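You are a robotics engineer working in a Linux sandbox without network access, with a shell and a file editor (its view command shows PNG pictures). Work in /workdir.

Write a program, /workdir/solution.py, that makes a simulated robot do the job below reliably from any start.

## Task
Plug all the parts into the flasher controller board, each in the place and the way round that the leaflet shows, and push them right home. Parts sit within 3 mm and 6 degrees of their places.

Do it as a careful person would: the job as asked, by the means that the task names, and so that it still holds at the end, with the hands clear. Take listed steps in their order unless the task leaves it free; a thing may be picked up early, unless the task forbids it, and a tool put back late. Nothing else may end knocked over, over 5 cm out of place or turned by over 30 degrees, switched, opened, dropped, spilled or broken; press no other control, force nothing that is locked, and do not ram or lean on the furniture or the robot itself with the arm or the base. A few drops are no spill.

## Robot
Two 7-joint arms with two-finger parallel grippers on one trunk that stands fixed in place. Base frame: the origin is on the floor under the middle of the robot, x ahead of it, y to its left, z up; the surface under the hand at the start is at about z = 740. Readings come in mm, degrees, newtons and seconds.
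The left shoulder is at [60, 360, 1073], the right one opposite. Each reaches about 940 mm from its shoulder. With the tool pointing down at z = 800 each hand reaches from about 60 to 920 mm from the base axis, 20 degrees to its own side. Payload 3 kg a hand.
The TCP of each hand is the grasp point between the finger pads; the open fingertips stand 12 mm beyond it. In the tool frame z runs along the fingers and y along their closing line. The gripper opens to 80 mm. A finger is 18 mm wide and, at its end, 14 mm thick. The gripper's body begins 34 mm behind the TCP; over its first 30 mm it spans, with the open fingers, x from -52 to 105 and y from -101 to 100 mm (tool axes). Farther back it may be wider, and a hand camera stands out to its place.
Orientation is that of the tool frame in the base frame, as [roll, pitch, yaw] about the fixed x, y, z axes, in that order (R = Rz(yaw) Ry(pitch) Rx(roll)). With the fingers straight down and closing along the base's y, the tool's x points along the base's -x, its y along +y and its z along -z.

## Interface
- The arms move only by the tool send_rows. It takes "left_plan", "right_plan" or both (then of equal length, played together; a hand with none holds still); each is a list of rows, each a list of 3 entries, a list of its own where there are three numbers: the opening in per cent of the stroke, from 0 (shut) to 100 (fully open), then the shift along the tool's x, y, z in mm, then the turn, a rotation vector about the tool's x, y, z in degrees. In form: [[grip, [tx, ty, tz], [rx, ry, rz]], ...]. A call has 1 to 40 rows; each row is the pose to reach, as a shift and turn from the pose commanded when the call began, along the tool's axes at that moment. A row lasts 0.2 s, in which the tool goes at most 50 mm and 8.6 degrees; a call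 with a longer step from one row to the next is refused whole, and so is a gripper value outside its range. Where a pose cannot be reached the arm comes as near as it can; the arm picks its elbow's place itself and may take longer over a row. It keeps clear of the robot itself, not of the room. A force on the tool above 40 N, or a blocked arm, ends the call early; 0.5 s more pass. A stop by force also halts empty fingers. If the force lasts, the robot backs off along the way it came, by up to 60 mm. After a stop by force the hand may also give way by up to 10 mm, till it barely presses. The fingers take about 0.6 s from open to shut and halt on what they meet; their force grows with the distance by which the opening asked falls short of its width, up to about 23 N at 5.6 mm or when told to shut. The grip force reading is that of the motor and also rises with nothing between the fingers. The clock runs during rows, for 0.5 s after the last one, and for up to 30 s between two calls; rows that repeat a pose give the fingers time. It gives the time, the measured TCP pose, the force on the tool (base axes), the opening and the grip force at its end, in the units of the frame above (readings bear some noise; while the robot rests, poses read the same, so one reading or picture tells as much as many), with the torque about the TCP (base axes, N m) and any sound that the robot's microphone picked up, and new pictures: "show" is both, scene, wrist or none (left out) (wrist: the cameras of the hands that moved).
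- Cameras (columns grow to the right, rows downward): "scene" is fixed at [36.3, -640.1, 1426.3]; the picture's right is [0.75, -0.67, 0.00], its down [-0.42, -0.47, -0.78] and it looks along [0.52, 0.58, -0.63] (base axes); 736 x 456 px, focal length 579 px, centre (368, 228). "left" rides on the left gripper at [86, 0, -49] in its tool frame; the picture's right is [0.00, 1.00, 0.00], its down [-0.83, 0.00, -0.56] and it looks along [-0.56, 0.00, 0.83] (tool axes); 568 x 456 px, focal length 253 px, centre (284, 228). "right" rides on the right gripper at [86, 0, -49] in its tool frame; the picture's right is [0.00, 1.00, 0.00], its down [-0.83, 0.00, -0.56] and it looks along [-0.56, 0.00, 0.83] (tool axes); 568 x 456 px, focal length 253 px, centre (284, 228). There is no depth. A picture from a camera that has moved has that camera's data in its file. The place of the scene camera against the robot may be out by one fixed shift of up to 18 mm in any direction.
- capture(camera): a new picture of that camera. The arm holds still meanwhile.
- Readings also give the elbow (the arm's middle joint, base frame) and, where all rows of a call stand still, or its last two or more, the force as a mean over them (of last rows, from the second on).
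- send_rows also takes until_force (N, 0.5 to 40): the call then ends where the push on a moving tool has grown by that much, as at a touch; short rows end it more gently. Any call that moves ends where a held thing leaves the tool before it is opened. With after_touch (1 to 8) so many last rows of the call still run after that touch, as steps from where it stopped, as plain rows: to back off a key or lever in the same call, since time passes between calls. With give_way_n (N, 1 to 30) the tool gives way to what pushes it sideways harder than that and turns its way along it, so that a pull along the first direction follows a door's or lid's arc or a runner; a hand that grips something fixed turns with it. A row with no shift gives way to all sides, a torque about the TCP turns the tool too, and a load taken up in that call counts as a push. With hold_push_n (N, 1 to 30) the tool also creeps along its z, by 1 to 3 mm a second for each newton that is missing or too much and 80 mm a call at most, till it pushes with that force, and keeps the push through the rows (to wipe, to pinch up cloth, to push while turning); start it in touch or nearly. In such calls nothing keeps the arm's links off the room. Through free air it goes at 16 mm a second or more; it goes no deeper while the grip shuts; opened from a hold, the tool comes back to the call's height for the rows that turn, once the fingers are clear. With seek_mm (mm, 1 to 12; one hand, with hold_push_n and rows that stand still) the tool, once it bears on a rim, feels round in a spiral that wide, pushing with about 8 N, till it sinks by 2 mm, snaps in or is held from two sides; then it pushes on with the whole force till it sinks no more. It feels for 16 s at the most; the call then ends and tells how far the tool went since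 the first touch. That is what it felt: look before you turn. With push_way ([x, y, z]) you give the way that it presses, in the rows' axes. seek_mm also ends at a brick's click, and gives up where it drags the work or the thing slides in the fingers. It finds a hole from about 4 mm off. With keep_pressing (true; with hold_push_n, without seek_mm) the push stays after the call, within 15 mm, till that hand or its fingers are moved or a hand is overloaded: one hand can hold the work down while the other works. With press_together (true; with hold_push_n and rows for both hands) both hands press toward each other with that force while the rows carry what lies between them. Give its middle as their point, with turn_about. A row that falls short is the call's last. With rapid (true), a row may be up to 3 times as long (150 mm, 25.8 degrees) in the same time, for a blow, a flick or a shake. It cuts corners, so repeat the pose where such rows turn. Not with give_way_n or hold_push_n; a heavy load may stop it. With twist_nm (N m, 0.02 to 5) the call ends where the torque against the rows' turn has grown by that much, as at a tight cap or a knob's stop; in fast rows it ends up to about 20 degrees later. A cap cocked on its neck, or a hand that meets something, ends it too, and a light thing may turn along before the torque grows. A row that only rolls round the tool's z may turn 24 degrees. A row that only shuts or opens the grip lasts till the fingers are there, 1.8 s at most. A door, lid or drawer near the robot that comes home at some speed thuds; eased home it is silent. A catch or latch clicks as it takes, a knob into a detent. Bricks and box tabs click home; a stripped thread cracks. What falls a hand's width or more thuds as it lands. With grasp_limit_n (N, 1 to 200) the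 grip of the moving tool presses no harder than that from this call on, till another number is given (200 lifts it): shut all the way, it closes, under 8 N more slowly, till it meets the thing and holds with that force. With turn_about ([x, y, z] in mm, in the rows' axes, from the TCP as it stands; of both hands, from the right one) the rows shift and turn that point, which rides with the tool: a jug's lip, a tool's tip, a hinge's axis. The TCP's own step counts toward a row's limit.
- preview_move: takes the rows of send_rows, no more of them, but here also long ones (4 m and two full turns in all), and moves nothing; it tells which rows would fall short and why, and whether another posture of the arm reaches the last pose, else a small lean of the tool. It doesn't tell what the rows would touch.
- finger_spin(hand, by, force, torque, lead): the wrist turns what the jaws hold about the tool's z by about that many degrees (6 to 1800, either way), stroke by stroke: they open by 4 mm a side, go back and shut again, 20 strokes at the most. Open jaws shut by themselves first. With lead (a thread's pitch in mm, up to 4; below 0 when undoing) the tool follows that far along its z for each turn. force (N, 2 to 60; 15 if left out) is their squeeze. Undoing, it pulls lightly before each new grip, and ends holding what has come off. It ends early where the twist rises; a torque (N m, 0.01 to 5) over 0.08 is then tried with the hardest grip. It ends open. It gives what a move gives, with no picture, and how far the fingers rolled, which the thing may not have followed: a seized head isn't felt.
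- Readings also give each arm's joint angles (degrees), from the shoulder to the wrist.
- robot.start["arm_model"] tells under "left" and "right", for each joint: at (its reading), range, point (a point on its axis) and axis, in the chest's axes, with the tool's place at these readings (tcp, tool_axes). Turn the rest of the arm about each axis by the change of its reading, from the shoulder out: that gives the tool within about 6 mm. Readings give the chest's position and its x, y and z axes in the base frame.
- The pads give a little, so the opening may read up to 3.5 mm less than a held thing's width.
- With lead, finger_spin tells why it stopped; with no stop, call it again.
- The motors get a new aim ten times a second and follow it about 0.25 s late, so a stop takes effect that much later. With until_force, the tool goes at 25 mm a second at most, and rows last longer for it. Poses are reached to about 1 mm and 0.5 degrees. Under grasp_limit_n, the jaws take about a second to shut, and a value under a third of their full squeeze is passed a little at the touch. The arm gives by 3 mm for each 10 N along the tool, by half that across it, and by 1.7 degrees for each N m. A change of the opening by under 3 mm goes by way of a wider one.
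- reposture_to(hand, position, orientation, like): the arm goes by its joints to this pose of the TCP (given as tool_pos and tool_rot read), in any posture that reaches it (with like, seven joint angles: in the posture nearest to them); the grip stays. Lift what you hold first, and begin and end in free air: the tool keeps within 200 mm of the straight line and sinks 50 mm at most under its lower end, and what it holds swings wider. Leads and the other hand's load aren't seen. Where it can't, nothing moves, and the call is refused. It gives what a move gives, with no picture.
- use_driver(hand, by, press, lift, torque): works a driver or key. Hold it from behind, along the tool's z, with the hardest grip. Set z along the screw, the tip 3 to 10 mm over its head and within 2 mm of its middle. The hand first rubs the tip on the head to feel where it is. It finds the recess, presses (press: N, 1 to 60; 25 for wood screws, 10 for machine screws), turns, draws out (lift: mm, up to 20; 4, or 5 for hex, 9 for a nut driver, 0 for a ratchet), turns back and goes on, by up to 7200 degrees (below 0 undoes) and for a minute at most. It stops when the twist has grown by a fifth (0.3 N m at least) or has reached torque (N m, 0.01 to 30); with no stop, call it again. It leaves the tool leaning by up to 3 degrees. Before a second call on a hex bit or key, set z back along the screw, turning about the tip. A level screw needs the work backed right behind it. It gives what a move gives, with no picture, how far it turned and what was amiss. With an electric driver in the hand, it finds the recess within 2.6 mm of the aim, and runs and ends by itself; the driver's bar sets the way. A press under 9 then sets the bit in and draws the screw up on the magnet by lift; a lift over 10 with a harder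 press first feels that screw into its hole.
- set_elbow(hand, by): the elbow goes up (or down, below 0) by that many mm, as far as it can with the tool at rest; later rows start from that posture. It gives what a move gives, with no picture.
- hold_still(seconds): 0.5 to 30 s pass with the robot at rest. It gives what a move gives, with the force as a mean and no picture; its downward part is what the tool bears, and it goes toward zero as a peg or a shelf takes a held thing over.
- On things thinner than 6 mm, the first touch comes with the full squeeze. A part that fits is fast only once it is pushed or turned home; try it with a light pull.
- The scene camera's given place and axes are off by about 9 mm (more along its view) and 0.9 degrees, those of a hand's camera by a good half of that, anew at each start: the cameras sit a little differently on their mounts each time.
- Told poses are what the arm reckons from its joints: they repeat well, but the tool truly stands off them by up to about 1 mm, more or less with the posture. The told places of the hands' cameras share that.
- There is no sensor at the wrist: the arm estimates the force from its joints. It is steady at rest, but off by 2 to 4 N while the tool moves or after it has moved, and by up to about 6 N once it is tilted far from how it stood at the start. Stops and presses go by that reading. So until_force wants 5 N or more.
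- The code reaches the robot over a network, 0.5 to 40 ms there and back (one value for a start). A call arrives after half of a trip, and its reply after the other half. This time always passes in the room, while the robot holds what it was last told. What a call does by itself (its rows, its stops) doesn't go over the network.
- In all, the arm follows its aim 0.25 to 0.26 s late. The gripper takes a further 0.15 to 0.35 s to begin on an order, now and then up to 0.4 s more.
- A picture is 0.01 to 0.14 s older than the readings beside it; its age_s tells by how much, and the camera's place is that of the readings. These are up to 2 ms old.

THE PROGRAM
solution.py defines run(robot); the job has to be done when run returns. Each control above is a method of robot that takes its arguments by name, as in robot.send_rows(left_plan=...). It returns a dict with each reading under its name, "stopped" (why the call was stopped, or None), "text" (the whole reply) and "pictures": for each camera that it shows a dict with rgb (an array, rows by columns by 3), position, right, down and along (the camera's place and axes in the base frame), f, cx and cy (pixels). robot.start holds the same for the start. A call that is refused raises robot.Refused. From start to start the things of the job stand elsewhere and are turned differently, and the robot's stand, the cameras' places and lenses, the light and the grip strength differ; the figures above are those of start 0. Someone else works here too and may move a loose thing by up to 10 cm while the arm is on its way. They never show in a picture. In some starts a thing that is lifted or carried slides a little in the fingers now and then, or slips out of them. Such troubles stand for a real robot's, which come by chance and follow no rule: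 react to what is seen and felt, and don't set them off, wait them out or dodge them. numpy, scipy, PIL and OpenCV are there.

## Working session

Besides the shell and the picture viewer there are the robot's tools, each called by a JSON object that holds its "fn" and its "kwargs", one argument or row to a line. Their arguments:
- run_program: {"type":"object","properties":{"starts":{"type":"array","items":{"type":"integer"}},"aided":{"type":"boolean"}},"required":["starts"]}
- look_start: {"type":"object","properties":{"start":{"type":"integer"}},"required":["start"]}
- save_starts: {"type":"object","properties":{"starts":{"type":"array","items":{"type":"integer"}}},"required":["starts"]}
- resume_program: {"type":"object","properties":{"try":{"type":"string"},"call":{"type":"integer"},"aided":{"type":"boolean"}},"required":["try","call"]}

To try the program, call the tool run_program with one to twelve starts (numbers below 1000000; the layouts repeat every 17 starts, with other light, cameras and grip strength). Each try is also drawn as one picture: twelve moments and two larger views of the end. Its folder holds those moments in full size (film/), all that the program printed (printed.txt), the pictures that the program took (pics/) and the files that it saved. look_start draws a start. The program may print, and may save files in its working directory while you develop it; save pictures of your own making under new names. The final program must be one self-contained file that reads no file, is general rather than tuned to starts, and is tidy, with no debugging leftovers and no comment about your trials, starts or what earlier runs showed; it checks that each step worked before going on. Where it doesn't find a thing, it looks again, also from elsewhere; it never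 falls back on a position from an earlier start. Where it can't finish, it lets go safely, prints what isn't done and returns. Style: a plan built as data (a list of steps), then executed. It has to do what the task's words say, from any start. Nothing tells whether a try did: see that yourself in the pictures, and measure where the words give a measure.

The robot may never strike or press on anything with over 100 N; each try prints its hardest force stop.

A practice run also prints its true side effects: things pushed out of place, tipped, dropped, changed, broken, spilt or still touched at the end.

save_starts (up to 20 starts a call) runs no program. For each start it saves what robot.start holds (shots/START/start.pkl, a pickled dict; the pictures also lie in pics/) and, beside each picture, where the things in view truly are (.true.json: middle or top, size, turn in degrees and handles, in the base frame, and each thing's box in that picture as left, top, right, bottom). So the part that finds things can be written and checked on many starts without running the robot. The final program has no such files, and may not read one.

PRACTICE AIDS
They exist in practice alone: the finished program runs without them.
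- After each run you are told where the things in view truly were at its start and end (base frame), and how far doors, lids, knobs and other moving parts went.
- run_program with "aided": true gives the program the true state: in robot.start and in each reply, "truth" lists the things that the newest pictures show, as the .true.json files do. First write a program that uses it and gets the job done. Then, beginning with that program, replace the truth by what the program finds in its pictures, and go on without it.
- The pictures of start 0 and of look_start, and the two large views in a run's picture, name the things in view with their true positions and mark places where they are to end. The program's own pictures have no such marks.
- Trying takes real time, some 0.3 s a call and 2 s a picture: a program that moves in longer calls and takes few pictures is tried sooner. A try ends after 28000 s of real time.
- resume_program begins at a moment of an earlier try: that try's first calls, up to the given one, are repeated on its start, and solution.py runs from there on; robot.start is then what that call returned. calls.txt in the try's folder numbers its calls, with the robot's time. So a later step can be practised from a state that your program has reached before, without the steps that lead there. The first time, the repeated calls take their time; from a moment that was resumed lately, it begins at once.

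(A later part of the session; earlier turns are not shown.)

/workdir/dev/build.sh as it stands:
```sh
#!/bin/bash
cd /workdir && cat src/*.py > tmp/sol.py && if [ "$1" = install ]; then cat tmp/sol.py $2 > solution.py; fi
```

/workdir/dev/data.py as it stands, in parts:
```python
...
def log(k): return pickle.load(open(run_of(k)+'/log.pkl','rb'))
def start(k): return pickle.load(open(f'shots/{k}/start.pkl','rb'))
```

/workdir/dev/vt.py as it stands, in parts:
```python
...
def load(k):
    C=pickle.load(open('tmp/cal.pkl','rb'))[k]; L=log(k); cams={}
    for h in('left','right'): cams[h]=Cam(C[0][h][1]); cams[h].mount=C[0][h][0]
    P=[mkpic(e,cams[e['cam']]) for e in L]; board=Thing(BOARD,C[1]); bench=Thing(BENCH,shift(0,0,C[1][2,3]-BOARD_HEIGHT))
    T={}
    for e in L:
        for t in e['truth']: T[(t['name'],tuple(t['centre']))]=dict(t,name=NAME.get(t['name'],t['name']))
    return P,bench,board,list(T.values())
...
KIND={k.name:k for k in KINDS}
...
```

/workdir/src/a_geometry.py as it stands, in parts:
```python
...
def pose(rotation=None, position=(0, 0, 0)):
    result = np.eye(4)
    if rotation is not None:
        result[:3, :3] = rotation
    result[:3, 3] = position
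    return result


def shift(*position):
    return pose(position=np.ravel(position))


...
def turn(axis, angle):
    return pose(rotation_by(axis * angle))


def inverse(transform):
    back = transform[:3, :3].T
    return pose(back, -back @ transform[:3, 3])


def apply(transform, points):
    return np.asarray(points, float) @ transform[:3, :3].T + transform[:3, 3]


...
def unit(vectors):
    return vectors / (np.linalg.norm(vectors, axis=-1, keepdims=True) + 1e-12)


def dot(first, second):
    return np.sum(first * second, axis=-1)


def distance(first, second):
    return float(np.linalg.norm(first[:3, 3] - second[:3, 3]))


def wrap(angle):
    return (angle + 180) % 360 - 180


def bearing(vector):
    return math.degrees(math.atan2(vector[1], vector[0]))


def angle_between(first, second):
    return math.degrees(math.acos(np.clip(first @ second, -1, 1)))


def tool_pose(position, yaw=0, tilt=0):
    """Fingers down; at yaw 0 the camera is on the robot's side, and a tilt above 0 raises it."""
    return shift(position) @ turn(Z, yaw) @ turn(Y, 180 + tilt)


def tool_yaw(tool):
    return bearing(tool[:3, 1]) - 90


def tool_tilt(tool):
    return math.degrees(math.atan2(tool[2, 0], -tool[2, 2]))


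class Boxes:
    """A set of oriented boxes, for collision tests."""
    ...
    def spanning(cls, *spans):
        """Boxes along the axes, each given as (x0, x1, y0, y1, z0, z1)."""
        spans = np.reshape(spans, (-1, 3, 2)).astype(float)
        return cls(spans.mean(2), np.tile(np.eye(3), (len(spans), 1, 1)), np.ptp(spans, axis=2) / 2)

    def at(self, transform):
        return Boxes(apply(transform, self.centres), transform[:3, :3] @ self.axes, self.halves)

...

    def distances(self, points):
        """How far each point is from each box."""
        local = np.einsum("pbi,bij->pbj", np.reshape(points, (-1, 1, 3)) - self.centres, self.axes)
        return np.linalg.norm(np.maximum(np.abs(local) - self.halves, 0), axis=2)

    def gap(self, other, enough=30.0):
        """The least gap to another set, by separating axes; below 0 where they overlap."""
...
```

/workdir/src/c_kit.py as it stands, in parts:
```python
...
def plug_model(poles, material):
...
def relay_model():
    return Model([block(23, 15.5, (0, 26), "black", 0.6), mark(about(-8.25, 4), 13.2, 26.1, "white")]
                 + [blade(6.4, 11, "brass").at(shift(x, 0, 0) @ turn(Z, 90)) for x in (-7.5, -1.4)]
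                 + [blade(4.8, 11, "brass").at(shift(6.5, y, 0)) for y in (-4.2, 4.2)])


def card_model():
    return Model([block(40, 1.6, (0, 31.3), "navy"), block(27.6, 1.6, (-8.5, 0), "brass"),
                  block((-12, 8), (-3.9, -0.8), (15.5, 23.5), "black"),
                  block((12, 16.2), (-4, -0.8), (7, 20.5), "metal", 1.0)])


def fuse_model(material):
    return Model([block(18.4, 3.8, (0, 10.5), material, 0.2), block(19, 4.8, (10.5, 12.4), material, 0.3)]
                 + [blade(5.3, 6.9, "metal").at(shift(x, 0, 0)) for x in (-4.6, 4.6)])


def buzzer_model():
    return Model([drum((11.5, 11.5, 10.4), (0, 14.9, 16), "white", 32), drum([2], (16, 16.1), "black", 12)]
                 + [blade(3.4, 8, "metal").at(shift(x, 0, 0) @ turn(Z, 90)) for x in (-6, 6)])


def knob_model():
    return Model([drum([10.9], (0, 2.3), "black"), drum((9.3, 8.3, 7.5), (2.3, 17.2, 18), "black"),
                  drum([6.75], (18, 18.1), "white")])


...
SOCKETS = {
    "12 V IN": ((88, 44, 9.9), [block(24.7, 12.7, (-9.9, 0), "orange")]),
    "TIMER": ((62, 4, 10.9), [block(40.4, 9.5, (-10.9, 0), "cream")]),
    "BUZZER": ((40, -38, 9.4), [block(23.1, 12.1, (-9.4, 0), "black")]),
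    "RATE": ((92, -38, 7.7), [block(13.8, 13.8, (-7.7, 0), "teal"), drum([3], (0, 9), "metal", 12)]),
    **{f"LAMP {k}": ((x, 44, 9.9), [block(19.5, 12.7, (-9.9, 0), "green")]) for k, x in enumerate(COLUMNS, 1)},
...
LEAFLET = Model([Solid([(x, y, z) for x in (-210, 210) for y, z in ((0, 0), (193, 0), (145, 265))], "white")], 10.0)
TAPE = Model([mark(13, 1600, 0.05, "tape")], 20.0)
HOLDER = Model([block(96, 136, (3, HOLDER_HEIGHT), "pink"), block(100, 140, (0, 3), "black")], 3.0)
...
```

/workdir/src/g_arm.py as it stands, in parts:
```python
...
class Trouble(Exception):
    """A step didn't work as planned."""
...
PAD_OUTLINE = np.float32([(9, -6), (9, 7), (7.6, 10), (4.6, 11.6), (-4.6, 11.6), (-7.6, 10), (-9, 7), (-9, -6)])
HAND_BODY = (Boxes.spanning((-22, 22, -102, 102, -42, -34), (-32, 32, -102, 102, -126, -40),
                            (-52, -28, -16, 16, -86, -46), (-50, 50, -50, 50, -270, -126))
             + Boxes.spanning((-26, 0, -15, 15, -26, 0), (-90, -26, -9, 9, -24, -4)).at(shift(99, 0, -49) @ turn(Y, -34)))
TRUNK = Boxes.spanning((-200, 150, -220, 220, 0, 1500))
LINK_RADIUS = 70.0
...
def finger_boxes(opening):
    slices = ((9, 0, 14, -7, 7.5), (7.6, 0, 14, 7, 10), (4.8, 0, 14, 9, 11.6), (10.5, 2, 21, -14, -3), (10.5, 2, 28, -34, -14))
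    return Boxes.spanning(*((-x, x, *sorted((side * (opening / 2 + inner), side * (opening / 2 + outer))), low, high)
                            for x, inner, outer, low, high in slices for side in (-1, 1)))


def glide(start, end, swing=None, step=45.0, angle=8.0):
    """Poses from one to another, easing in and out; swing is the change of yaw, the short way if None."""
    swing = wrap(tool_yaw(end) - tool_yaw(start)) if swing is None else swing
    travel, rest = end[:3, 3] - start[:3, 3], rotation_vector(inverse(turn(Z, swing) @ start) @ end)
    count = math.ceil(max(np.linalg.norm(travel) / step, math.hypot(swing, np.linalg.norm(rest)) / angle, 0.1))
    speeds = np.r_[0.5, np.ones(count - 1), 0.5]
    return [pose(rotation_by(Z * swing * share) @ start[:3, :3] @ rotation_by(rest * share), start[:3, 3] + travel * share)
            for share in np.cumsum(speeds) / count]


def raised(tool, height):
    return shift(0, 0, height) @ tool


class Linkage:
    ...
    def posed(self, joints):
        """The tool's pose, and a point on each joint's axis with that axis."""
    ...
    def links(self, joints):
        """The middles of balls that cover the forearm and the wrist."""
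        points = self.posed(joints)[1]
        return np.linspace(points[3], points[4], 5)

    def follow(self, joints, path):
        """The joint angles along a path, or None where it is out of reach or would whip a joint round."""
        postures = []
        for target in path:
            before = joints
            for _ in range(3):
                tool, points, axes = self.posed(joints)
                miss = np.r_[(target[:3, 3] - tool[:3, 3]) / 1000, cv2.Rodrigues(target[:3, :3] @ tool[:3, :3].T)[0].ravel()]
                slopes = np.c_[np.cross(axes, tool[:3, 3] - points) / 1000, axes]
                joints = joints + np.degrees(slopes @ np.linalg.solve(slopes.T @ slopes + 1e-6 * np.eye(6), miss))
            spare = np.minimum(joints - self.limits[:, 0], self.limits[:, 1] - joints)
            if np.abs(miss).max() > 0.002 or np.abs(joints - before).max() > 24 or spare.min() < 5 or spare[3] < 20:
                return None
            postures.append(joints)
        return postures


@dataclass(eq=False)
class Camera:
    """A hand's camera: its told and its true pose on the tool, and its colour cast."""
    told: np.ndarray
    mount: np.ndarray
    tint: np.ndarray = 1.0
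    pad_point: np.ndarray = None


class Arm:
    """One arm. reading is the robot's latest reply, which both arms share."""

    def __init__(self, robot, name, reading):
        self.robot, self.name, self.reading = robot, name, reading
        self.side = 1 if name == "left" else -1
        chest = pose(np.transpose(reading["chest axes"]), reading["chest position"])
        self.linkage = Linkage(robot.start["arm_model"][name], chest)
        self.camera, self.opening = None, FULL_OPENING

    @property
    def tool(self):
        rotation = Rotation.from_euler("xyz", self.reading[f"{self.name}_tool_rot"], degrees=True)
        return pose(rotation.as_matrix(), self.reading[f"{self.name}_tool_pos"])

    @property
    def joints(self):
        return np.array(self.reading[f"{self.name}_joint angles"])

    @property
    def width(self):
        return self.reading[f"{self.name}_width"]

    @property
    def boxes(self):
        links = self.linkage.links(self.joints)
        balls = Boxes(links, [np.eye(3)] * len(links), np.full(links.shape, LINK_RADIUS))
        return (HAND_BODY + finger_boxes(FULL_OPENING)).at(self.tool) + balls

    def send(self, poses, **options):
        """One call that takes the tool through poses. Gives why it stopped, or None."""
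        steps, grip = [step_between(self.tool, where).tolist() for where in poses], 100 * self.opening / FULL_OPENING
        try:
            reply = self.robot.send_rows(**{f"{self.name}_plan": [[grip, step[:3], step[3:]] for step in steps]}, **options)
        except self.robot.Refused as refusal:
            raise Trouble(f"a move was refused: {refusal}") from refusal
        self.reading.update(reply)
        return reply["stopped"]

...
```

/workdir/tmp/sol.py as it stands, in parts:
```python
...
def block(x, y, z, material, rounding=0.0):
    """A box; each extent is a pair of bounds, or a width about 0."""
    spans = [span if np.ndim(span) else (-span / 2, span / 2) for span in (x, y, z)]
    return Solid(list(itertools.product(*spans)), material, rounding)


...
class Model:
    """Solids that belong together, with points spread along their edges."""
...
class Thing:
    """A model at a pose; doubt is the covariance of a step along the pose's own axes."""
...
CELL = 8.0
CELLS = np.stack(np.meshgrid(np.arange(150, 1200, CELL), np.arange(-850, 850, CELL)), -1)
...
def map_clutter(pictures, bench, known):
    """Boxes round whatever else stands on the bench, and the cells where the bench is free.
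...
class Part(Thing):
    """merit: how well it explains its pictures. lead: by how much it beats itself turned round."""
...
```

```bash
cd /workdir; python3 - <<'E'
s=open('src/g_arm.py').read()
s=s.replace("(-90, -26, -9, 9, -24, -4)","(-90, -26, -9, 9, -22, 2)")
open('src/g_arm.py','w').write(s)
s=open('src/c_kit.py').read()
a=s.index('@dataclass(eq=False)\nclass Kind')
s=s[:a]+'''@dataclass(eq=False)
class Hold:
    """A box on a part that the fingers can pinch along the y of its frame."""
    frame: np.ndarray
    size: np.ndarray


def holds(yaws, x, y, z):
    """The holds that close across a box at these yaws; a quarter turn swaps its sides."""
    box = block(x, y, z, "unknown")
    size = box.high - box.low
    return [Hold(shift(box.centre) @ turn(Z, yaw), size[[1, 0, 2]] if yaw == 90 and len(yaws) < 3 else size) for yaw in yaws]


@dataclass(eq=False)
class Kind:
    """A kind of part.

    turns: the yaws that leave it the same. ups: its axes that may point up at rest.
    depth: how far it goes into its socket. stands: whether it can be stood on the bench.
    """
    name: str
    model: Model
    colour: str
    turns: tuple
    ups: tuple
    holds: list
    depth: float
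    stands: bool = True

    def __post_init__(self):
        self.rests = []
        for up in map(unit, np.array(self.ups, float)):
            axis = unit(np.cross(up, Z)) if abs(up[2]) < 0.999 else X
            tipped = turn(axis, angle_between(up, Z))
            foot = [*apply(tipped, self.model.centre)[:2], apply(tipped, self.model.corners)[:, 2].min()]
            self.rests.append(shift(-np.array(foot)) @ tipped)


ROUND, ALL_ROUND = tuple(range(0, 360, 30)), range(0, 180, 15)
ANY_FACE = (Z, -Y, Y, X, -X, -Z)
ORANGE_PLUG, GREEN_PLUG = (
    Kind(f"{colour} plug", plug_model(poles, colour), colour, (0,), ANY_FACE,
         holds((0, 90), 5.08 * poles + 1.2, 14, (0, 15)), 8) for colour, poles in (("orange", 4), ("green", 3)))
RELAY = Kind("relay", relay_model(), "black", (0,), ANY_FACE, holds((0, 90), 23, 15.5, (0, 26)), 11)
CARD = Kind("timer card", card_model(), "navy", (0,), (Z, -Y, (0, 1, 0.12)),
            holds([0], (-12, 8), (-3.9, 0.8), (15.5, 23.5)) + holds([90], 40, 1.6, (0, 31.3)), 8.5, stands=False)
KNOB = Kind("knob", knob_model(), "black", ROUND, (Z, (0, 1, -0.15), -Z), holds(ALL_ROUND, 10, 18, (3, 17)), 9)
BUZZER = Kind("buzzer", buzzer_model(), "white", (0, 180), (Z, Y, X, -Z), holds(ALL_ROUND, 10, 23, (0, 15)), 8)
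RED_FUSE, YELLOW_FUSE, BLUE_FUSE = (
    Kind(f"{colour} fuse", fuse_model(colour), colour, (0, 180), ((0, 1, 0.035), X, -Z),
         holds((0, 90), 18.8, 4.2, (0, 12.4)), 6.9, stands=False) for colour in ("red", "yellow", "blue"))
KINDS = (ORANGE_PLUG, GREEN_PLUG, RELAY, CARD, KNOB, BUZZER, RED_FUSE, YELLOW_FUSE, BLUE_FUSE)
'''
s=s.replace('''TAPE = Model(''','''LEAFLET.boxes = Boxes.spanning((-212, 212, 0, 120, 0, 305)).at(turn(X, -28.7))
TAPE = Model(''')
open('src/c_kit.py','w').write(s)
E
cat > src/h_plan.py <<'E'


# ----------------------------------------------------------------------------------------------
# Planning how a part is taken and put
# ----------------------------------------------------------------------------------------------

HOVER = 50.0
RELEASE = 6.0


@dataclass(eq=False)
class Scene:
    """What is known to be on the bench. free: the cells where a part may be set down."""
    bench: Thing
    board: Thing
    fittings: list = field(default_factory=list)
    loose: list = field(default_factory=list)
    placed: dict = field(default_factory=dict)
    clutter: Boxes = field(default_factory=Boxes)
    free: np.ndarray = None

    def home(self, socket):
        return self.board.pose @ shift(SOCKETS[socket][0])

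    def things(self, *left_out):
        placed = [Part(kind.model, self.home(socket), kind=kind) for socket, kind in self.placed.items()]
        return [thing for thing in (self.bench, self.board, *self.fittings, *placed, *self.loose) if thing not in left_out]

    def obstacles(self, *left_out):
        """The boxes of everything but the bench itself."""
        return sum((thing.boxes for thing in self.things(self.bench, *left_out)), self.clutter + TRUNK)

    def spots(self, near, left_out):
        """Roomy places on the bare bench, well apart, the nearest to a point first."""
        inland = cv2.distanceTransform(np.pad(np.uint8(self.free), 1), cv2.DIST_L2, 3)[1:-1, 1:-1] * CELL
        places = CELLS[::2, ::2][inland[::2, ::2] > 60]
        places = np.c_[places, np.full(len(places), self.bench.pose[2, 3])]
        room = self.obstacles(left_out).distances(places + 10 * Z).min(1)
        chosen = []
        for number in np.argsort(np.linalg.norm(places - near, axis=1) - 5 * np.minimum(room, 70)):
            if room[number] > 38 and all(np.linalg.norm(places[number] - other) > 70 for other in chosen):
                chosen.append(places[number])
        return chosen


@dataclass(eq=False)
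class Grasp:
    """A way to take a part. pick: the tool's pose. held: the part's pose in the tool's axes once it is pinched."""
    hold: Hold
    pick: np.ndarray
    held: np.ndarray
    width: float
    worth: float
    opening: float = 0.0


@dataclass(eq=False)
class Move:
    """A part's way to a goal pose: into its socket, or to a spot from which that is easier."""
    arm: Arm
    grasp: Grasp
    goal: np.ndarray
    plugs_in: bool


def pinched(held, hold):
    """A part's pose in the tool's axes, squared up and centred as the closing fingers leave it."""
    frame = held @ hold.frame
    axis = frame[:3, 1] * np.sign(frame[1, 1])
    squaring = turn(unit(np.cross(axis, Y)), angle_between(axis, Y))
    return shift(frame[:3, 3] * (1, 0, 1)) @ squaring @ shift(-frame[:3, 3]) @ held


def grasps_of(part, tilts, skews=(0,)):
    """All ways to pinch a part where it lies, with the fingers closing level."""
    corners = apply(part.pose, part.model.corners)
    for hold, half_turn, skew in itertools.product(part.kind.holds, (0, 180), skews):
        frame = part.pose @ hold.frame
        if abs(frame[2, 1]) > 0.3:
            continue
        yaw = bearing(frame[:3, 1]) - 90 + half_turn + skew
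        level = inverse(shift(frame[:3, 3]) @ turn(Z, yaw))
        box = apply(level @ frame, list(itertools.product(*zip(-hold.size / 2, hold.size / 2))))
        face, foot = cv2.convexHull(np.float32(box[:, ::2])), corners[:, 2].min() - frame[2, 3]
        width = max(2 * np.abs(apply(level, corners)[:, 1]).max() * bool(skew), np.ptp(box[:, 1]))
        depths = np.arange(max(foot + 0.6, box[:, 2].min() - 2), box[:, 2].max() - 2, 2.0)[::-1][:8]
        for tilt in tilts:
            pad = apply(tool_pose((0, 0, 0), 0, tilt), np.insert(PAD_OUTLINE, 1, 0, axis=1))[:, ::2]
            lean = math.sin(math.radians(tilt))
            for depth, along in itertools.product(depths, np.arange(-3, 13.1, 2) * np.sign(lean) if tilt else (-3, 0, 3)):
                offset = np.array([along, depth - pad[:, 1].min()])
                area, patch = cv2.intersectConvexConvex(np.float32(pad + offset), face)
                if area > 0.3 * min(cv2.contourArea(face), 200):
                    pick = inverse(level) @ tool_pose((offset[0], 0, offset[1]), 0, tilt)
                    held = inverse(pick) @ part.pose
                    middle = apply(inverse(level @ part.pose), np.insert(patch.mean(axis=(0, 1)), 1, 0))
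                    worth = 2 * math.log(min(area, 170)) - 0.15 * math.hypot(*middle[:2]) - 0.03 * abs(skew)
                    yield Grasp(hold, pick, held if skew else pinched(held, hold), width, worth)


def comfort(tool, fingers, obstacles, level):
    """How roomy and easy a pose of the hand is; minus infinity where it would touch something."""
    tilt, body, fingers = tool_tilt(tool), HAND_BODY.at(tool), fingers.at(tool)
    over_bench, tips_over_bench = body.lowest - level, fingers.lowest - level
    if over_bench < 2.5 or tips_over_bench < -0.6:
        return -np.inf
    finger_gap = fingers.gap(obstacles, 5)
    body_gap = min(body.gap(obstacles, 14), over_bench) if finger_gap > 0.9 else 0
    if body_gap < 2.5:
        return -np.inf
    return math.log(finger_gap) + math.log(body_gap) + 0.1 * min(tips_over_bench, 4) - abs(tilt) / 50


def awkwardness(arm, tool):
    """What counts against an arm for a pose: reaching across, and turning its wrist far."""
    yaw = wrap(tool_yaw(tool) + 65 * arm.side) - 65 * arm.side
    return max(60 - arm.side * tool[1, 3], 0) / 200 + (abs(yaw + 20 * arm.side) / 150) ** 2


def route(arm, joints, start, goal, carried, obstacles):
    """A path that goes up, across and down with the hand and what it carries, and the joints at its end."""
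    short, boxes = wrap(tool_yaw(goal) - tool_yaw(start)), HAND_BODY + carried
    lowest = max(start[2, 3], goal[2, 3])
    margin = min(15, *(max(boxes.at(where).gap(obstacles), 3) + 4 for where in (start, goal)))
    swings = [short] + [short - math.copysign(360, short)] * (abs(short) > 30)
    for top in lowest + np.array([0, 25, 55, 100, 160, 230]):
        above, over = raised(start, top - start[2, 3]), raised(goal, top - goal[2, 3])
        for swing, upright in itertools.product(swings, (False, True)):
            halfway = tool_pose((above + over)[:3, 3] / 2, tool_yaw(start) + swing / 2)
            legs = [(above, halfway, swing / 2), (halfway, over, swing / 2)] if upright else [(above, over, swing)]
            across = [where for leg in legs for where in glide(*leg)]
            if any(boxes.at(where).gap(obstacles) < margin for where in across):
                continue
            path = glide(start, above) * (top > start[2, 3] + 1) + across + glide(over, goal) * (top > goal[2, 3] + 1)
            postures = arm.linkage.follow(joints, path)
            if postures and obstacles.distances([arm.linkage.links(each) for each in postures[::2]]).min() > LINK_RADIUS:
                return path, postures[-1]
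    return None


def hover_over(tool):
    return raised(tool, HOVER)


def visit(arm, joints, start, tool, carried, obstacles):
    """The joints after going to hover over a pose, down to it and up again; None if that can't be done."""
    found = route(arm, joints, start, hover_over(tool), carried, obstacles)
    postures = found and arm.linkage.follow(found[1], glide(hover_over(tool), tool) + glide(tool, hover_over(tool)))
    return postures[-1] if postures else None


class Planner:
    """Finds the next move for one part."""

    def __init__(self, scene, arms, part, socket):
        self.scene, self.arms, self.part, self.socket = scene, arms, part, socket
        self.obstacles, self.level = scene.obstacles(part), scene.bench.pose[2, 3]
        self.homes = [scene.home(socket) @ turn(Z, yaw) for yaw in part.kind.turns]

    def near(self, where):
        return self.obstacles.within(where[:3, 3], 330)

    def picks(self, grasps):
        """The grasps for which there is room, with the opening to come with; the best of each direction."""
        best, around = {}, self.near(self.part.pose)
        for grasp in grasps:
            rating, margin = max((comfort(grasp.pick, finger_boxes(round(grasp.width + 2 * margin)), around, self.level)
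                                  + math.log(margin), margin) for margin in (2, 4.5))
            key = round(tool_yaw(grasp.pick)), round(tool_tilt(grasp.pick))
            if grasp.worth + rating > (best[key].worth if key in best else -np.inf):
                best[key] = replace(grasp, worth=grasp.worth + rating, opening=grasp.width + 2 * margin)
        return list(best.values())

    def put_comfort(self, grasp, goal, around):
        put = goal @ inverse(grasp.held)
        fingers = finger_boxes(round(grasp.width)) + finger_boxes(round(grasp.width + RELEASE))
        return comfort(put, fingers, around, self.level) if -48 < tool_tilt(put) < 66 and abs(put[2, 1]) < 0.1 else -np.inf

    def works(self, move):
        """Whether the arm can get to the part and on to the goal."""
        arm, grasp = move.arm, move.grasp
        fingers = finger_boxes(round(grasp.opening))
        joints = visit(arm, arm.joints, arm.tool, grasp.pick, fingers, self.obstacles)
        return joints is not None and visit(arm, joints, hover_over(grasp.pick), move.goal @ inverse(grasp.held),
                                            fingers + self.part.model.boxes.at(grasp.held), self.obstacles) is not None

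    def ranked(self, options, plugs_in):
        """Moves for pairs of grasp and goal with their ratings, the best first."""
        rated_moves = [(rating - awkwardness(arm, grasp.pick) - awkwardness(arm, goal @ inverse(grasp.held)),
                        Move(arm, grasp, goal, plugs_in))
                       for rating, grasp, goal in options if rating > -np.inf for arm in self.arms
                       if arm.reaches(grasp.pick) and arm.reaches(goal @ inverse(grasp.held))]
        return [move for _, move in sorted(rated_moves, key=lambda pair: -pair[0])]

    def tilts(self):
        if self.part.pose[2, 2] < 0.9:
            return range(-40, 57, 4)
        return (-32, -28, -24) if self.part.kind is BUZZER else (-30, -15, 0, 15, 30)

    def direct(self):
        """The best move that takes the part straight into its socket, or None."""
        around, options = self.near(self.homes[0]), []
        for home in self.homes[:2]:
            grasps = [replace(grasp, worth=grasp.worth + self.put_comfort(grasp, home, around))
                      for grasp in grasps_of(self.part, self.tilts())]
            options += [(grasp.worth, grasp, home) for grasp in self.picks(each for each in grasps if each.worth > -np.inf)]
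        return next(filter(self.works, self.ranked(options, True)[:16]), None)

    def by_way_of_a_spot(self):
        """The best move that sets the part down in the open, upright if it can stand; or None."""
        part, kind = self.part, self.part.kind
        as_it_lies = max(kind.rests, key=lambda rest: rest[2, :3] @ part.pose[2, :3])
        easier = kind.rests[0] if kind.stands else kind.rests[kind is CARD]
        quarter = max(kind.rests, key=lambda rest: -abs(rest[2, 2]) - abs(rest[2, 0]))
        spots = self.scene.spots((part.centre + 2 * self.homes[0][:3, 3]) / 3, part)[:6]
        for rest, skews in [(rest, (0,)) for rest in (easier, as_it_lies, quarter)] + [(as_it_lies, range(-45, 46, 10))]:
            flat = shift(0, 0, self.level) @ rest
            tilts = range(-40, 57, 4) if rest is not as_it_lies else (-30, -15, 0, 15, 30)
            grasps = [replace(grasp, worth=grasp.worth + self.put_comfort(grasp, flat, Boxes()))
                      for grasp in grasps_of(part, tilts, skews)]
            grasps = sorted(self.picks(each for each in grasps if each.worth > -np.inf), key=lambda grasp: -grasp.worth)[:8]
            options = []
            for number, spot in enumerate(spots):
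                around = self.near(shift(spot))
                for goal in (shift(spot) @ turn(Z, yaw) @ rest for yaw in range(0, 360, 45)):
                    options += [(grasp.worth + self.put_comfort(grasp, goal, around) - 0.2 * number, grasp, goal)
                                for grasp in grasps]
            hopeless = []
            for move in self.ranked(options, False)[:200]:
                if len(hopeless) < 8 and not any(move.goal is goal for goal in hopeless) and self.works(move):
                    if rest is not easier or self.then(move).direct():
                        return move
                    hopeless.append(move.goal)
        return None

    def then(self, move):
        """The planner for the part as a move would leave it."""
        later = copy.copy(self)
        later.part = self.part.at(move.goal)
        return later

    def next_move(self):
        move = self.direct() or self.by_way_of_a_spot()
        if move is None:
            raise Trouble("there is no room to take hold of it")
        return move
E
python3 - <<'E'
s=open('/workdir/src/a_geometry.py').read()
s=s.replace('''    def distances(self, points):''','''    @property
    def lowest(self):
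        return np.min(self.centres[:, 2] - dot(np.abs(self.axes[:, 2]), self.halves))

    def only(self, chosen):
        return Boxes(self.centres[chosen], self.axes[chosen], self.halves[chosen])

    def within(self, point, radius):
        return self.only(self.distances(point)[0] < radius)

    def distances(self, points):''')
s=s.replace('''        local = np.einsum("pbi,bij->pbj", np.reshape(points, (-1, 1, 3)) - self.centres, self.axes)
        return np.linalg.norm(np.maximum(np.abs(local) - self.halves, 0), axis=2)''','''        local = (np.reshape(points, (-1, 3)) - self.centres[:, None]) @ self.axes
        beyond = np.maximum(np.abs(local) - self.halves[:, None], 0)
        return np.sqrt(np.einsum("bpi,bpi->pb", beyond, beyond))''')
open('/workdir/src/a_geometry.py','w').write(s)
s=open('/workdir/src/g_arm.py').read()
s=s.replace('''    def send(self, poses''','''    def reaches(self, tool):
        """Whether the wrist would be within the arm's length; a first test only."""
        return np.linalg.norm(apply(tool, (0, 0, -207)) - self.linkage.points[0]) < 790

    def send(self, poses''')
open('/workdir/src/g_arm.py','w').write(s)
E
cd dev; cat > t12.py <<'E'
from vt import *
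ORDER=[(ORANGE_PLUG,'12 V IN')]+[(GREEN_PLUG,f'LAMP {k}') for k in(1,2,3)]+[(CARD,'TIMER')]+[(RELAY,f'RELAY {k}') for k in(1,2,3)]+[(KNOB,'RATE'),(BUZZER,'BUZZER'),(BLUE_FUSE,'FUSE 3'),(YELLOW_FUSE,'FUSE 2'),(RED_FUSE,'FUSE 1')]
class R: pass
def setup(k):
    P,bench,board,T=load(k)
    F,parts=pickle.load(open(f'tmp/found{k}.pkl','rb')); fit_=[Thing(HOLDER if h else LEAFLET,w) for h,l,w in F if h or l]; loose=[Part(KIND[n].model,w,None,KIND[n]) for n,w,*_ in parts]
    B,free=map_clutter(P,bench,[board]+fit_+loose); sc=Scene(bench,board,fit_,loose,{},B,free)
    r=R(); r.start=start(k); rd=dict(r.start); arms=[Arm(r,h,rd) for h in('left','right')]
    return sc,arms
def desc(m):
    put=m.goal@inverse(m.grasp.held)
    return f"{m.arm.name[0]}{'>' if m.plugs_in else '~'}({tool_yaw(m.grasp.pick):.0f},{tool_tilt(m.grasp.pick):.0f}|{tool_yaw(put):.0f},{tool_tilt(put):.0f} w{m.grasp.width:.0f}+{m.grasp.opening-m.grasp.width:.0f} {m.grasp.worth:.0f})"
def job(k):
    sc,arms=setup(k); txt=f'{k}:'; t0=time.time()
    for kind,socket in ORDER:
        c=[p for p in sc.loose if p.kind is kind]
        if not c: txt+=f' {kind.name} unseen;'; continue
        part=min(c,key=lambda p:distance(p.pose,sc.home(socket))); line=''; t1=time.time(); odd=part.pose[2,2]<.9 and 'fuse' not in kind.name
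        for n in range(3):
            try: m=Planner(sc,arms,part,socket).next_move()
            except Trouble: line+=' NONE'; odd=True; break
            line+=' '+desc(m)
            if m.plugs_in: break
            odd=True; sc.loose.remove(part); part=part.at(m.goal); sc.loose.append(part)
        sc.loose.remove(part); sc.placed[socket]=kind
        if odd or len(sys.argv)==2 or m.grasp.opening-m.grasp.width<5: txt+=f'\n   {kind.name}{line} {time.time()-t1:.0f}s'
    return txt+f'\n   total {time.time()-t0:.0f}s'
if __name__=='__main__':
    from multiprocessing import Pool
    with Pool(2) as pool:
        for txt in pool.imap(job,[int(a) for a in sys.argv[1:]] or range(17)): print(txt,flush=True)
E
time python3 t12.py 0
```

```text
multiprocessing.pool.RemoteTraceback: 
"""
Traceback (most recent call last):
  File "/workdir/dev/t12.py", line 20, in job
    try: m=Planner(sc,arms,part,socket).next_move()
           ~~~~~~~~~~~~~~~~~~~~~~~~~~~~~~~~~~~~~~^^
  File "/workdir/tmp/sol.py", line 1476, in next_move
    move = self.direct() or self.by_way_of_a_spot()
           ~~~~~~~~~~~^^
  File "/workdir/tmp/sol.py", line 1440, in direct
    return next(filter(self.works, self.ranked(options, True)[:16]), None)
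  File "/workdir/tmp/sol.py", line 1416, in works
    joints = visit(arm, arm.joints, arm.tool, grasp.pick, fingers, self.obstacles)
  File "/workdir/tmp/sol.py", line 1380, in visit
    found = route(arm, joints, start, hover_over(tool), carried, obstacles)
  File "/workdir/tmp/sol.py", line 1367, in route
    path = glide(start, above) * (top > start[2, 3] + 1) + across + glide(over, goal) * (top > goal[2, 3] + 1)
           ~~~~~~~~~~~~~~~~~~~~^~~~~~~~~~~~~~~~~~~~~~~~~
TypeError: can't multiply sequence by non-int of type 'numpy.bool'
"""

The above exception was the direct cause of the following exception:

Traceback (most recent call last):
  File "/workdir/dev/t12.py", line 31, in <module>
    for txt in pool.imap(job,[int(a) for a in sys.argv[1:]] or range(17)): print(txt,flush=True)
               ~~~~~~~~~^^^^^^^^^^^^^^^^^^^^^^^^^^^^^^^^^^^^^^^^^^^^^^^^^
TypeError: can't multiply sequence by non-int of type 'numpy.bool'

real	0m2.447s
user	0m1.962s
sys	0m0.340s
```

```bash
cd /workdir; python3 - <<'E'
s=open('src/g_arm.py').read()
s=s.replace('''/ angle, 0.1))
    speeds = np.r_[0.5, np.ones(count - 1), 0.5]
''','''/ angle) - 0.001)
    speeds = np.r_[0.5, np.ones(count - 1), 0.5] if count else []
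''')
open('src/g_arm.py','w').write(s)
s=open('src/h_plan.py').read()
s=s.replace("path = glide(start, above) * (top > start[2, 3] + 1) + across + glide(over, goal) * (top > goal[2, 3] + 1)","path = glide(start, above) + across + glide(over, goal)")
open('src/h_plan.py','w').write(s)
E
cd dev; time python3 t12.py 0
```

```text
Still running in the background as job /tmp/bash_jobs.1000/8eb102060493 (pid 2984).
```

```bash
kill -- -$(cat /tmp/bash_jobs.1000/8eb102060493/pid); cd /workdir/dev; cat > t13.py <<'E'
from t12 import *
import cProfile,pstats
k=int(sys.argv[1]); sc,arms=setup(k); kind,socket=ORDER[int(sys.argv[2])]
part=[p for p in sc.loose if p.kind is kind][0]; pl=Planner(sc,arms,part,socket)
t0=time.time(); G=list(grasps_of(part,pl.tilts())); print(len(G),time.time()-t0)
around=pl.near(pl.homes[0]); G=[replace(g,worth=g.worth+pl.put_comfort(g,pl.homes[0],around)) for g in G]; G=[g for g in G if g.worth>-1e9]; print(len(G),time.time()-t0)
G=pl.picks(G); print(len(G),time.time()-t0)
M=pl.ranked([(g.worth,g,pl.homes[0]) for g in G],True)
for m in M[:4]: print(desc(m),pl.works(m),time.time()-t0)
m=M[0]; a=m.arm; p=glide(a.tool,hover_over(m.grasp.pick)); print(len(p),a.linkage.follow(a.joints,p[:1]),a.joints, a.linkage.posed(a.joints)[0], a.tool)
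E
timeout 200 python3 t13.py 0 0
```

```text
824 0.1106560230255127
513 0.3517625331878662
20 0.5512099266052246
r>(-75,-0|90,0 w14+9 21) False 0.9609339237213135
r>(-255,-0|-90,-0 w14+9 21) False 1.321441650390625
r>(-75,-15|90,-15 w14+9 20) False 1.740138053894043
r>(-75,15|90,15 w14+9 20) False 2.1774234771728516
11 [array([  4.37,  -3.09,   0.28, 124.  ,   0.02,  59.1 ,   8.36])] [  4.6  -2.3   0.4 121.1   0.   61.2   5. ] [[  -1.      0.      0.    591.94]
 [   0.      1.     -0.   -313.29]
 [  -0.     -0.     -1.   1072.27]
 [   0.      0.      0.      1.  ]] [[  -1.    -0.     0.   592.2]
 [  -0.     1.    -0.  -313.8]
 [   0.    -0.    -1.  1072.4]
 [   0.     0.     0.     1. ]]
```

```bash
cd /workdir/dev; cat >> t13.py <<'E'
j=a.joints
for w in p:
    r=a.linkage.follow(j,[w]); print(r); 
    if r is None: break
    j=r[0]
print(pl.obstacles.distances(a.linkage.links(j)).min(1), [(HAND_BODY+finger_boxes(23)).at(w).gap(pl.obstacles) for w in p])
f=finger_boxes(23); r=route(a,a.joints,a.tool,hover_over(m.grasp.pick),f,pl.obstacles); print(r and r[1])
put=m.goal@inverse(m.grasp.held); print(put); r2=route(a,r[1],hover_over(m.grasp.pick),hover_over(put),f+part.model.boxes.at(m.grasp.held),pl.obstacles); print(r2 and r2[1])
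E
timeout 200 python3 t13.py 0 0 | tail -22
```

```text
r>(-75,15|90,15 w14+9 20) False 2.2196037769317627
11 [array([  4.37,  -3.09,   0.28, 124.  ,   0.02,  59.1 ,   8.36])] [  4.6  -2.3   0.4 121.1   0.   61.2   5. ] [[  -1.      0.      0.    591.94]
 [   0.      1.     -0.   -313.29]
 [  -0.     -0.     -1.   1072.27]
 [   0.      0.      0.      1.  ]] [[  -1.    -0.     0.   592.2]
 [  -0.     1.    -0.  -313.8]
 [   0.    -0.    -1.  1072.4]
 [   0.     0.     0.     1. ]]
[array([  4.37,  -3.09,   0.28, 124.  ,   0.02,  59.1 ,   8.36])]
[array([  3.9 ,  -4.45,   0.13, 129.62,   0.01,  54.83,  15.21])]
[array([  3.34,  -5.4 ,   0.03, 134.89,   0.  ,  50.52,  22.  ])]
[array([  2.68,  -5.93,  -0.02, 139.82,  -0.  ,  46.1 ,  28.75])]
[array([  1.94,  -5.98,  -0.05, 144.44,  -0.01,  41.54,  35.44])]
[array([  1.13,  -5.5 ,  -0.08, 148.72,  -0.01,  36.79,  42.07])]
[array([  0.29,  -4.43,  -0.14, 152.65,  -0.02,  31.79,  48.63])]
None
[139.79 144.16 173.96 221.41 265.27] [30.0, 30.0, 30.0, 30.0, 30.0, 30.0, 30.0, 30.0, 30.0, 30.0, 30.0]
None
[[  -0.     -1.     -0.    577.2 ]
 [  -1.      0.     -0.   -167.87]
 [   0.      0.     -1.    792.41]
 [   0.      0.      0.      1.  ]]Traceback (most recent call last):
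  File "/workdir/dev/t13.py", line 18, in <module>
    put=m.goal@inverse(m.grasp.held); print(put); r2=route(a,r[1],hover_over(m.grasp.pick),hover_over(put),f+part.model.boxes.at(m.grasp.held),pl.obstacles); print(r2 and r2[1])
                                                             ~^^^
TypeError: 'NoneType' object is not subscriptable
```

```bash
cd /workdir; sed -i 's/spare.min() < 5 or spare\[3\] < 20/spare.min() < 4 or joints[3] < 26/' src/g_arm.py; cd dev; time timeout 500 python3 t12.py 0
```

```text
real	8m20.005s
user	0m0.418s
sys	0m0.056s
```

```bash
cd /workdir/dev; pkill -f t12.py; cat > t13.py <<'E'
from t12 import *
k=int(sys.argv[1]); sc,arms=setup(k)
for i in map(int,sys.argv[2:]):
    kind,socket=ORDER[i]
    part=[p for p in sc.loose if p.kind is kind][0]; pl=Planner(sc,arms,part,socket)
    t0=time.time(); G=list(grasps_of(part,pl.tilts())); n0=len(G)
    around=pl.near(pl.homes[0]); G=[replace(g,worth=g.worth+pl.put_comfort(g,pl.homes[0],around)) for g in G]; G=[g for g in G if g.worth>-1e9]; n1=len(G)
    G=pl.picks(G); print(kind.name,n0,n1,len(G),'%.1f'%(time.time()-t0),flush=True)
    M=pl.ranked([(g.worth,g,pl.homes[0]) for g in G],True)
    for m in M[:3]: print('  ',desc(m),pl.works(m),'%.1f'%(time.time()-t0),flush=True)
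E
timeout 200 python3 t13.py 0 0 1 4 5 8 9 10 11 12
```

```text
orange plug 824 513 20 0.4
   r>(-75,-0|90,0 w14+9 21) True 0.5
   r>(-255,-0|-90,-0 w14+9 21) True 0.7
   r>(-75,-15|90,-15 w14+9 20) False 1.1
green plug 800 520 19 0.4
   l>(8,-0|-90,0 w14+9 21) False 0.6
   l>(8,15|-90,15 w14+9 20) False 0.7
   l>(8,-15|-90,-15 w14+9 20) False 0.8
timer card 424 424 20 0.3
   r>(-267,-0|90,0 w5+9 20) True 0.3
   r>(-267,15|90,15 w5+9 20) True 0.3
   r>(-267,-15|90,-15 w5+9 20) True 0.3
relay 806 806 18 0.5
   l>(-8,-0|-90,-0 w16+9 21) True 0.5
   l>(82,-0|-0,0 w23+9 21) True 0.6
   r>(82,-0|-0,0 w23+9 21) True 0.6
knob 4224 4107 109 3.3
   r>(60,-0|-30,-0 w18+9 20) False 3.6
   r>(75,-0|-15,-0 w18+9 20) False 4.0
   r>(45,-0|-45,-0 w18+9 20) False 4.3
buzzer 3000 2276 47 1.9
   r>(75,-24|-90,-24 w23+9 19) False 2.3
   r>(60,-24|-105,-24 w23+9 19) False 2.6
   r>(75,-28|-90,-28 w23+9 19) False 2.9
blue fuse 292 11 0 0.1
yellow fuse 285 9 0 0.1
red fuse 281 10 0 0.1
```

```bash
cd /workdir/dev; cat > t14.py <<'E'
from t12 import *
k=int(sys.argv[1]); sc,arms=setup(k); kind,socket=ORDER[int(sys.argv[2])]
part=[p for p in sc.loose if p.kind is kind][0]; pl=Planner(sc,arms,part,socket); print(part.centre)
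G=list(grasps_of(part,pl.tilts())); around=pl.near(pl.homes[0]); G=[replace(g,worth=g.worth+pl.put_comfort(g,pl.homes[0],around)) for g in G]; G=[g for g in G if g.worth>-1e9]
if 'fuse' in kind.name:
    for g in G:
        f=finger_boxes(round(g.width+4)).at(g.pick); b=HAND_BODY.at(g.pick); put=pl.homes[0]@inverse(g.held)
        print(round(tool_tilt(g.pick)),round(tool_tilt(put)),round(tool_yaw(put)),'%.1f'%g.worth,'low %.1f %.1f'%(f.lowest-pl.level,b.lowest-pl.level),'gap %.1f %.1f'%(f.gap(pl.obstacles),b.gap(pl.obstacles)))
    sys.exit()
m=pl.ranked([(g.worth,g,pl.homes[0]) for g in pl.picks(G)],True)[0]; a=m.arm; print(desc(m))
put=m.goal@inverse(m.grasp.held); j=a.joints
for s,e in((a.tool,hover_over(m.grasp.pick)),(hover_over(m.grasp.pick),hover_over(put))):
  for w in glide(s,e):
    r=a.linkage.follow(j,[w])
    if r is None: print('fail'); break
    j=r[0]; print(j.round(0),pl.obstacles.distances(a.linkage.links(j)).min().round(),round((HAND_BODY+finger_boxes(23)).at(w).gap(pl.obstacles)))
E
timeout 200 python3 t14.py 0 1; timeout 200 python3 t14.py 0 10
```

```text
[438.7   78.99 752.08]
l>(8,-0|-90,0 w14+9 21)
[ 10.   3.   8. 121.  -1.  55.  19.] 111.0 30
[ 11.   3.   9. 127.  -1.  50.  23.] 108.0 30
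[ 13.   4.  10. 131.  -1.  45.  27.] 103.0 30
[ 14.   6.  12. 135.  -2.  39.  31.] 98.0 30
[ 16.   8.  12. 138.  -3.  34.  36.] 92.0 30
[ 18.  11.  13. 140.  -5.  29.  42.] 87.0 30
[ 21.  15.  13. 142.  -8.  24.  48.] 84.0 30
[ 23.  17.  12. 142. -10.  21.  52.] 84.0 30
[ 22.  18.  13. 141. -10.  22.  48.] 86.0 30
[ 21.  19.  14. 139. -11.  23.  41.] 91.0 30
[ 19.  20.  15. 137. -12.  25.  34.] 97.0 30
[ 18.  21.  17. 134. -14.  26.  27.] 102.0 30
[ 16.  22.  18. 132. -15.  28.  20.] 108.0 30
[ 15.  24.  19. 129. -16.  29.  13.] 114.0 30
[ 14.  25.  20. 127. -17.  31.   6.] 120.0 30
[ 12.  27.  22. 124. -18.  32.  -1.] 127.0 30
[ 11.  28.  23. 122. -19.  34.  -8.] 133.0 30
[ 10.  30.  24. 119. -21.  36. -15.] 139.0 30
[  9.  31.  25. 116. -22.  37. -22.] 146.0 30
[  8.  33.  27. 114. -23.  39. -29.] 152.0 30
[  8.  34.  28. 111. -24.  41. -36.] 159.0 30
[  7.  35.  28. 109. -25.  42. -40.] 162.0 30
[410.56 -73.77 742.68]
-40 48 0 7.7 low 0.8 -12.7 gap 16.1 -12.2
40 -48 -180 7.1 low 0.8 15.2 gap 16.1 -12.2
44 -44 -180 8.0 low 0.8 10.3 gap 16.9 -14.3
44 -44 -180 8.3 low 0.8 10.3 gap 14.9 -15.7
48 -40 -180 8.6 low 0.8 5.3 gap 15.7 -17.9
48 -40 -180 8.9 low 0.8 5.3 gap 13.7 -19.3
52 -36 -180 9.0 low 0.8 0.3 gap 14.7 -21.8
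52 -36 -180 9.4 low 0.8 0.3 gap 12.7 -23.0
56 -32 -180 9.1 low 0.8 -4.7 gap 13.9 -25.7
56 -32 -180 9.7 low 0.8 -4.7 gap 11.9 -26.8
56 -32 -180 9.4 low 0.8 -4.7 gap 9.9 -27.9
```

```bash
cd /workdir; python3 - <<'E'
s=open('src/h_plan.py').read()
a=s.index('def route('); b=s.index('def hover_over')
s=s[:a]+'''def route(arm, joints, start, goal, carried, obstacles):
    """A path that goes up, across and down with the hand and what it carries, and the joints at its end."""
    short, boxes = wrap(tool_yaw(goal) - tool_yaw(start)), HAND_BODY + carried
    margin = min(15, *(max(boxes.at(where).gap(obstacles), 3) + 4 for where in (start, goal)))
    swings, failures = [short] + [short - math.copysign(360, short)] * (abs(short) > 30), 0
    for level in min(start[2, 3], goal[2, 3]) + np.array([0, 25, 55, 100, 160, 230]):
        above, over = (raised(where, max(level - where[2, 3], 0)) for where in (start, goal))
        for swing, upright in itertools.product(swings, (False, True)):
            halfway = tool_pose((above + over)[:3, 3] / 2, tool_yaw(start) + swing / 2)
            legs = [(above, halfway, swing / 2), (halfway, over, swing / 2)] if upright else [(above, over, swing)]
            across = [where for leg in legs for where in glide(*leg)]
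            if failures > 7 or any(boxes.at(where).gap(obstacles) < margin for where in across):
                continue
            path = glide(start, above) + across + glide(over, goal)
            postures = arm.linkage.follow(joints, path or [goal])
            if postures and obstacles.distances([arm.linkage.links(each) for each in postures[::2]]).min() > LINK_RADIUS:
                return path, postures[-1]
            failures += 1
    return None


'''+s[b:]
s=s.replace('''HOVER = 50.0
RELEASE = 6.0
''','''HOVER = 50.0
RELEASE = 6.0
PLAIN_TILTS = (-30, -15, 0, 15, 30)
TIPPING_TILTS = (-44, -40, -36, -33, -30, -27, 38, 42, 45, 48, 50, 52, 55, 58)
''')
s=s.replace('''            return range(-40, 57, 4)
        return (-32, -28, -24) if self.part.kind is BUZZER else (-30, -15, 0, 15, 30)''','''            return TIPPING_TILTS
        return (-32, -28, -24) if self.part.kind is BUZZER else PLAIN_TILTS''')
s=s.replace("tilts = range(-40, 57, 4) if rest is not as_it_lies else (-30, -15, 0, 15, 30)","tilts = PLAIN_TILTS if rest is as_it_lies else TIPPING_TILTS")
s=s.replace('''        joints = visit(arm, arm.joints, arm.tool, grasp.pick, fingers, self.obstacles)
        return joints''','''        key = arm.name, grasp.pick.tobytes()
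        if key not in self.visited:
            self.visited[key] = visit(arm, arm.joints, arm.tool, grasp.pick, fingers, self.obstacles)
        joints = self.visited[key]
        return joints''')
s=s.replace('''for yaw in part.kind.turns]

''','''for yaw in part.kind.turns]
        self.visited = {}

''')
a=s.index('            hopeless = []'); b=s.index('        return None\n\n    def then')
s=s[:a]+'''            tried = []
            for move in self.ranked(options, False):
                if len(tried) < 20 and not any(np.allclose(move.goal[:3, :3], other.goal[:3, :3])
                                               and distance(move.goal, other.goal) < 50 for other in tried):
                    tried.append(move)
                    if self.works(move) and (rest is not easier or self.then(move).direct()):
                        return move
'''+s[b:]
open('src/h_plan.py','w').write(s)
E
cd dev; time timeout 500 python3 t12.py 0
```

```text
0:
   orange plug r>(-75,-0|90,0 w14+9 21) 1s
   green plug r>(73,-15|90,-15 w14+9 19) 0s
   green plug l>(8,-0|-90,0 w14+9 21) 1s
   green plug r>(-17,-0|90,0 w14+9 21) 1s
   timer card r>(-267,-0|90,0 w5+9 20) 0s
   relay l>(-8,-0|-90,-0 w16+9 21) 1s
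   relay l>(-26,-0|-90,0 w16+9 21) 1s
   relay r>(-9,30|90,30 w16+9 20) 1s
   knob r>(45,-0|-15,-0 w18+9 20) 6s
   buzzer r~(15,-0|30,0 w23+9 21) r>(-105,-32|75,-32 w23+9 20) 32s
   blue fuse NONE 34s
   yellow fuse NONE 18s
   red fuse l~(-16,-0|-45,0 w19+9 18) l>(-45,-30|-180,58 w19+9 13) 14s
   total 109s
real	1m51.108s
user	1m50.432s
sys	0m0.222s
```

```bash
cd /workdir/dev; cat > t15.py <<'E'
from t12 import *
sc,arms=setup(0); none=TRUNK
for bx,by in((483,-80),(483,120),(533,-80),(633,20),(733,120),(733,-80)):
  for a in arms:
    out=[]
    for yaw,tilt in((0,-42),(180,-42),(0,58),(180,58)):
        g=tool_pose((bx-45,by+48,790),yaw,tilt); s=tool_pose((500,a.side*200,860),0,0)
        j=route(a,a.joints,a.tool,s,finger_boxes(20),none)[1]
        j=visit(a,j,s,g,finger_boxes(20),none); out.append('-' if j is None else str(j[3:].round().astype(int)))
    print(bx,by,a.name[0],*out)
E
python3 t15.py
```

```text
483 -80 l - [ 100  -15   76 -128] [87 17 93 32] -
483 -80 r - [ 110  -11   74 -135] [97 17 92 26] -
483 120 l - [ 123   -7   72 -151] [110  11  91  16] [ 157 -138   48  -13]
483 120 r - [  72  -18   85 -120] [ 52  18 103  45] -
533 -80 l - [  88  -17   83 -130] [ 72  15 101  33] -
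533 -80 r - [  98  -15   81 -135] [83 15 99 27] -
633 20 l - [  74  -19   95 -141] [ 45  10 119  27] [ 125 -130   38  -27]
633 20 r - - - [ 110 -111   41  -40]
733 120 l [122 -33 -21  68] - - [ 114 -146   28  -22]
733 120 r [ 75 -37  23  81] - - [ 74 -93  37 -63]
733 -80 l [100 -45   5  87] - - [  97 -113   32  -45]
733 -80 r [108 -43  -5  85] - - [ 104 -123   30  -37]
```

```bash
cd /workdir/dev; cat > t15.py <<'E'
from t12 import *
sc,arms=setup(0); none=TRUNK
def track(L,j,path):
    worst=0; lim=999
    for target in path:
        b=j
        for _ in range(3):
            tool,points,axes=L.posed(j); miss=np.r_[(target[:3,3]-tool[:3,3])/1000,cv2.Rodrigues(target[:3,:3]@tool[:3,:3].T)[0].ravel()]
            S=np.c_[np.cross(axes,tool[:3,3]-points)/1000,axes]; j=j+np.degrees(S@np.linalg.solve(S.T@S+1e-6*np.eye(6),miss))
        worst=max(worst,abs(j-b).max()); lim=min(lim,np.minimum(j-L.limits[:,0],L.limits[:,1]-j).min())
    return j,worst*8,lim
for bx,by in((483,-80),(483,120),(583,20),(683,20)):
  for a in arms:
    out=[]
    for yaw,tilt in((0,-42),(-180*a.side,58)):
        g=tool_pose((bx-45,by+48,790),yaw,tilt); s=tool_pose((500,a.side*200,860),0,0)
        j=route(a,a.joints,a.tool,s,finger_boxes(20),none)[1]
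        j,w,lim=track(a.linkage,j,glide(s,raised(g,50),yaw,5,1)+glide(raised(g,50),g,0,5,1)); out.append(f'{j.round().astype(int)} {w:.0f} {lim:.0f} trunk {none.distances(a.linkage.links(j)).min():.0f}')
    print(bx,by,a.name[0],*out)
E
python3 t15.py
```

```text
483 -80 l [ 64  29 -15 128 -99  25 146] 28 -27 trunk 28 [  40   31   16  131 -114   55  -24] 9 30 trunk 73
483 -80 r [  60   25  -16  135 -112   25  155] 38 -36 trunk 33 [  36   27   14  140 -122   54  -19] 10 30 trunk 70
483 120 l [  41   17  -11  148 -140   28  169] 55 -50 trunk 62 [  23   19   12  155 -141   55   -9] 11 17 trunk 88
483 120 r [ 73  41 -16 109 -71  28 126] 16 -7 trunk 11 [  51   43   14  109 -101   57  -37] 8 30 trunk 67
583 20 l [  63   35  -32  122 -124   10  164] 72 -45 trunk 57 [  28   30    9  131 -132   47  -20] 12 30 trunk 108
583 20 r [ 76  45 -37 112 -75   8 128] 18 -9 trunk 23 [  40   39    9  114 -114   47  -32] 10 30 trunk 104
683 20 l [ 74  58 -52 119 -35 -19  87] 19 14 trunk 56 [  25   39    5  114 -134   38  -26] 13 30 trunk 145
683 20 r [ 68  55 -37 101 -46   3  97] 11 22 trunk 67 [  37   48    4   98 -114   38  -40] 10 30 trunk 137
```

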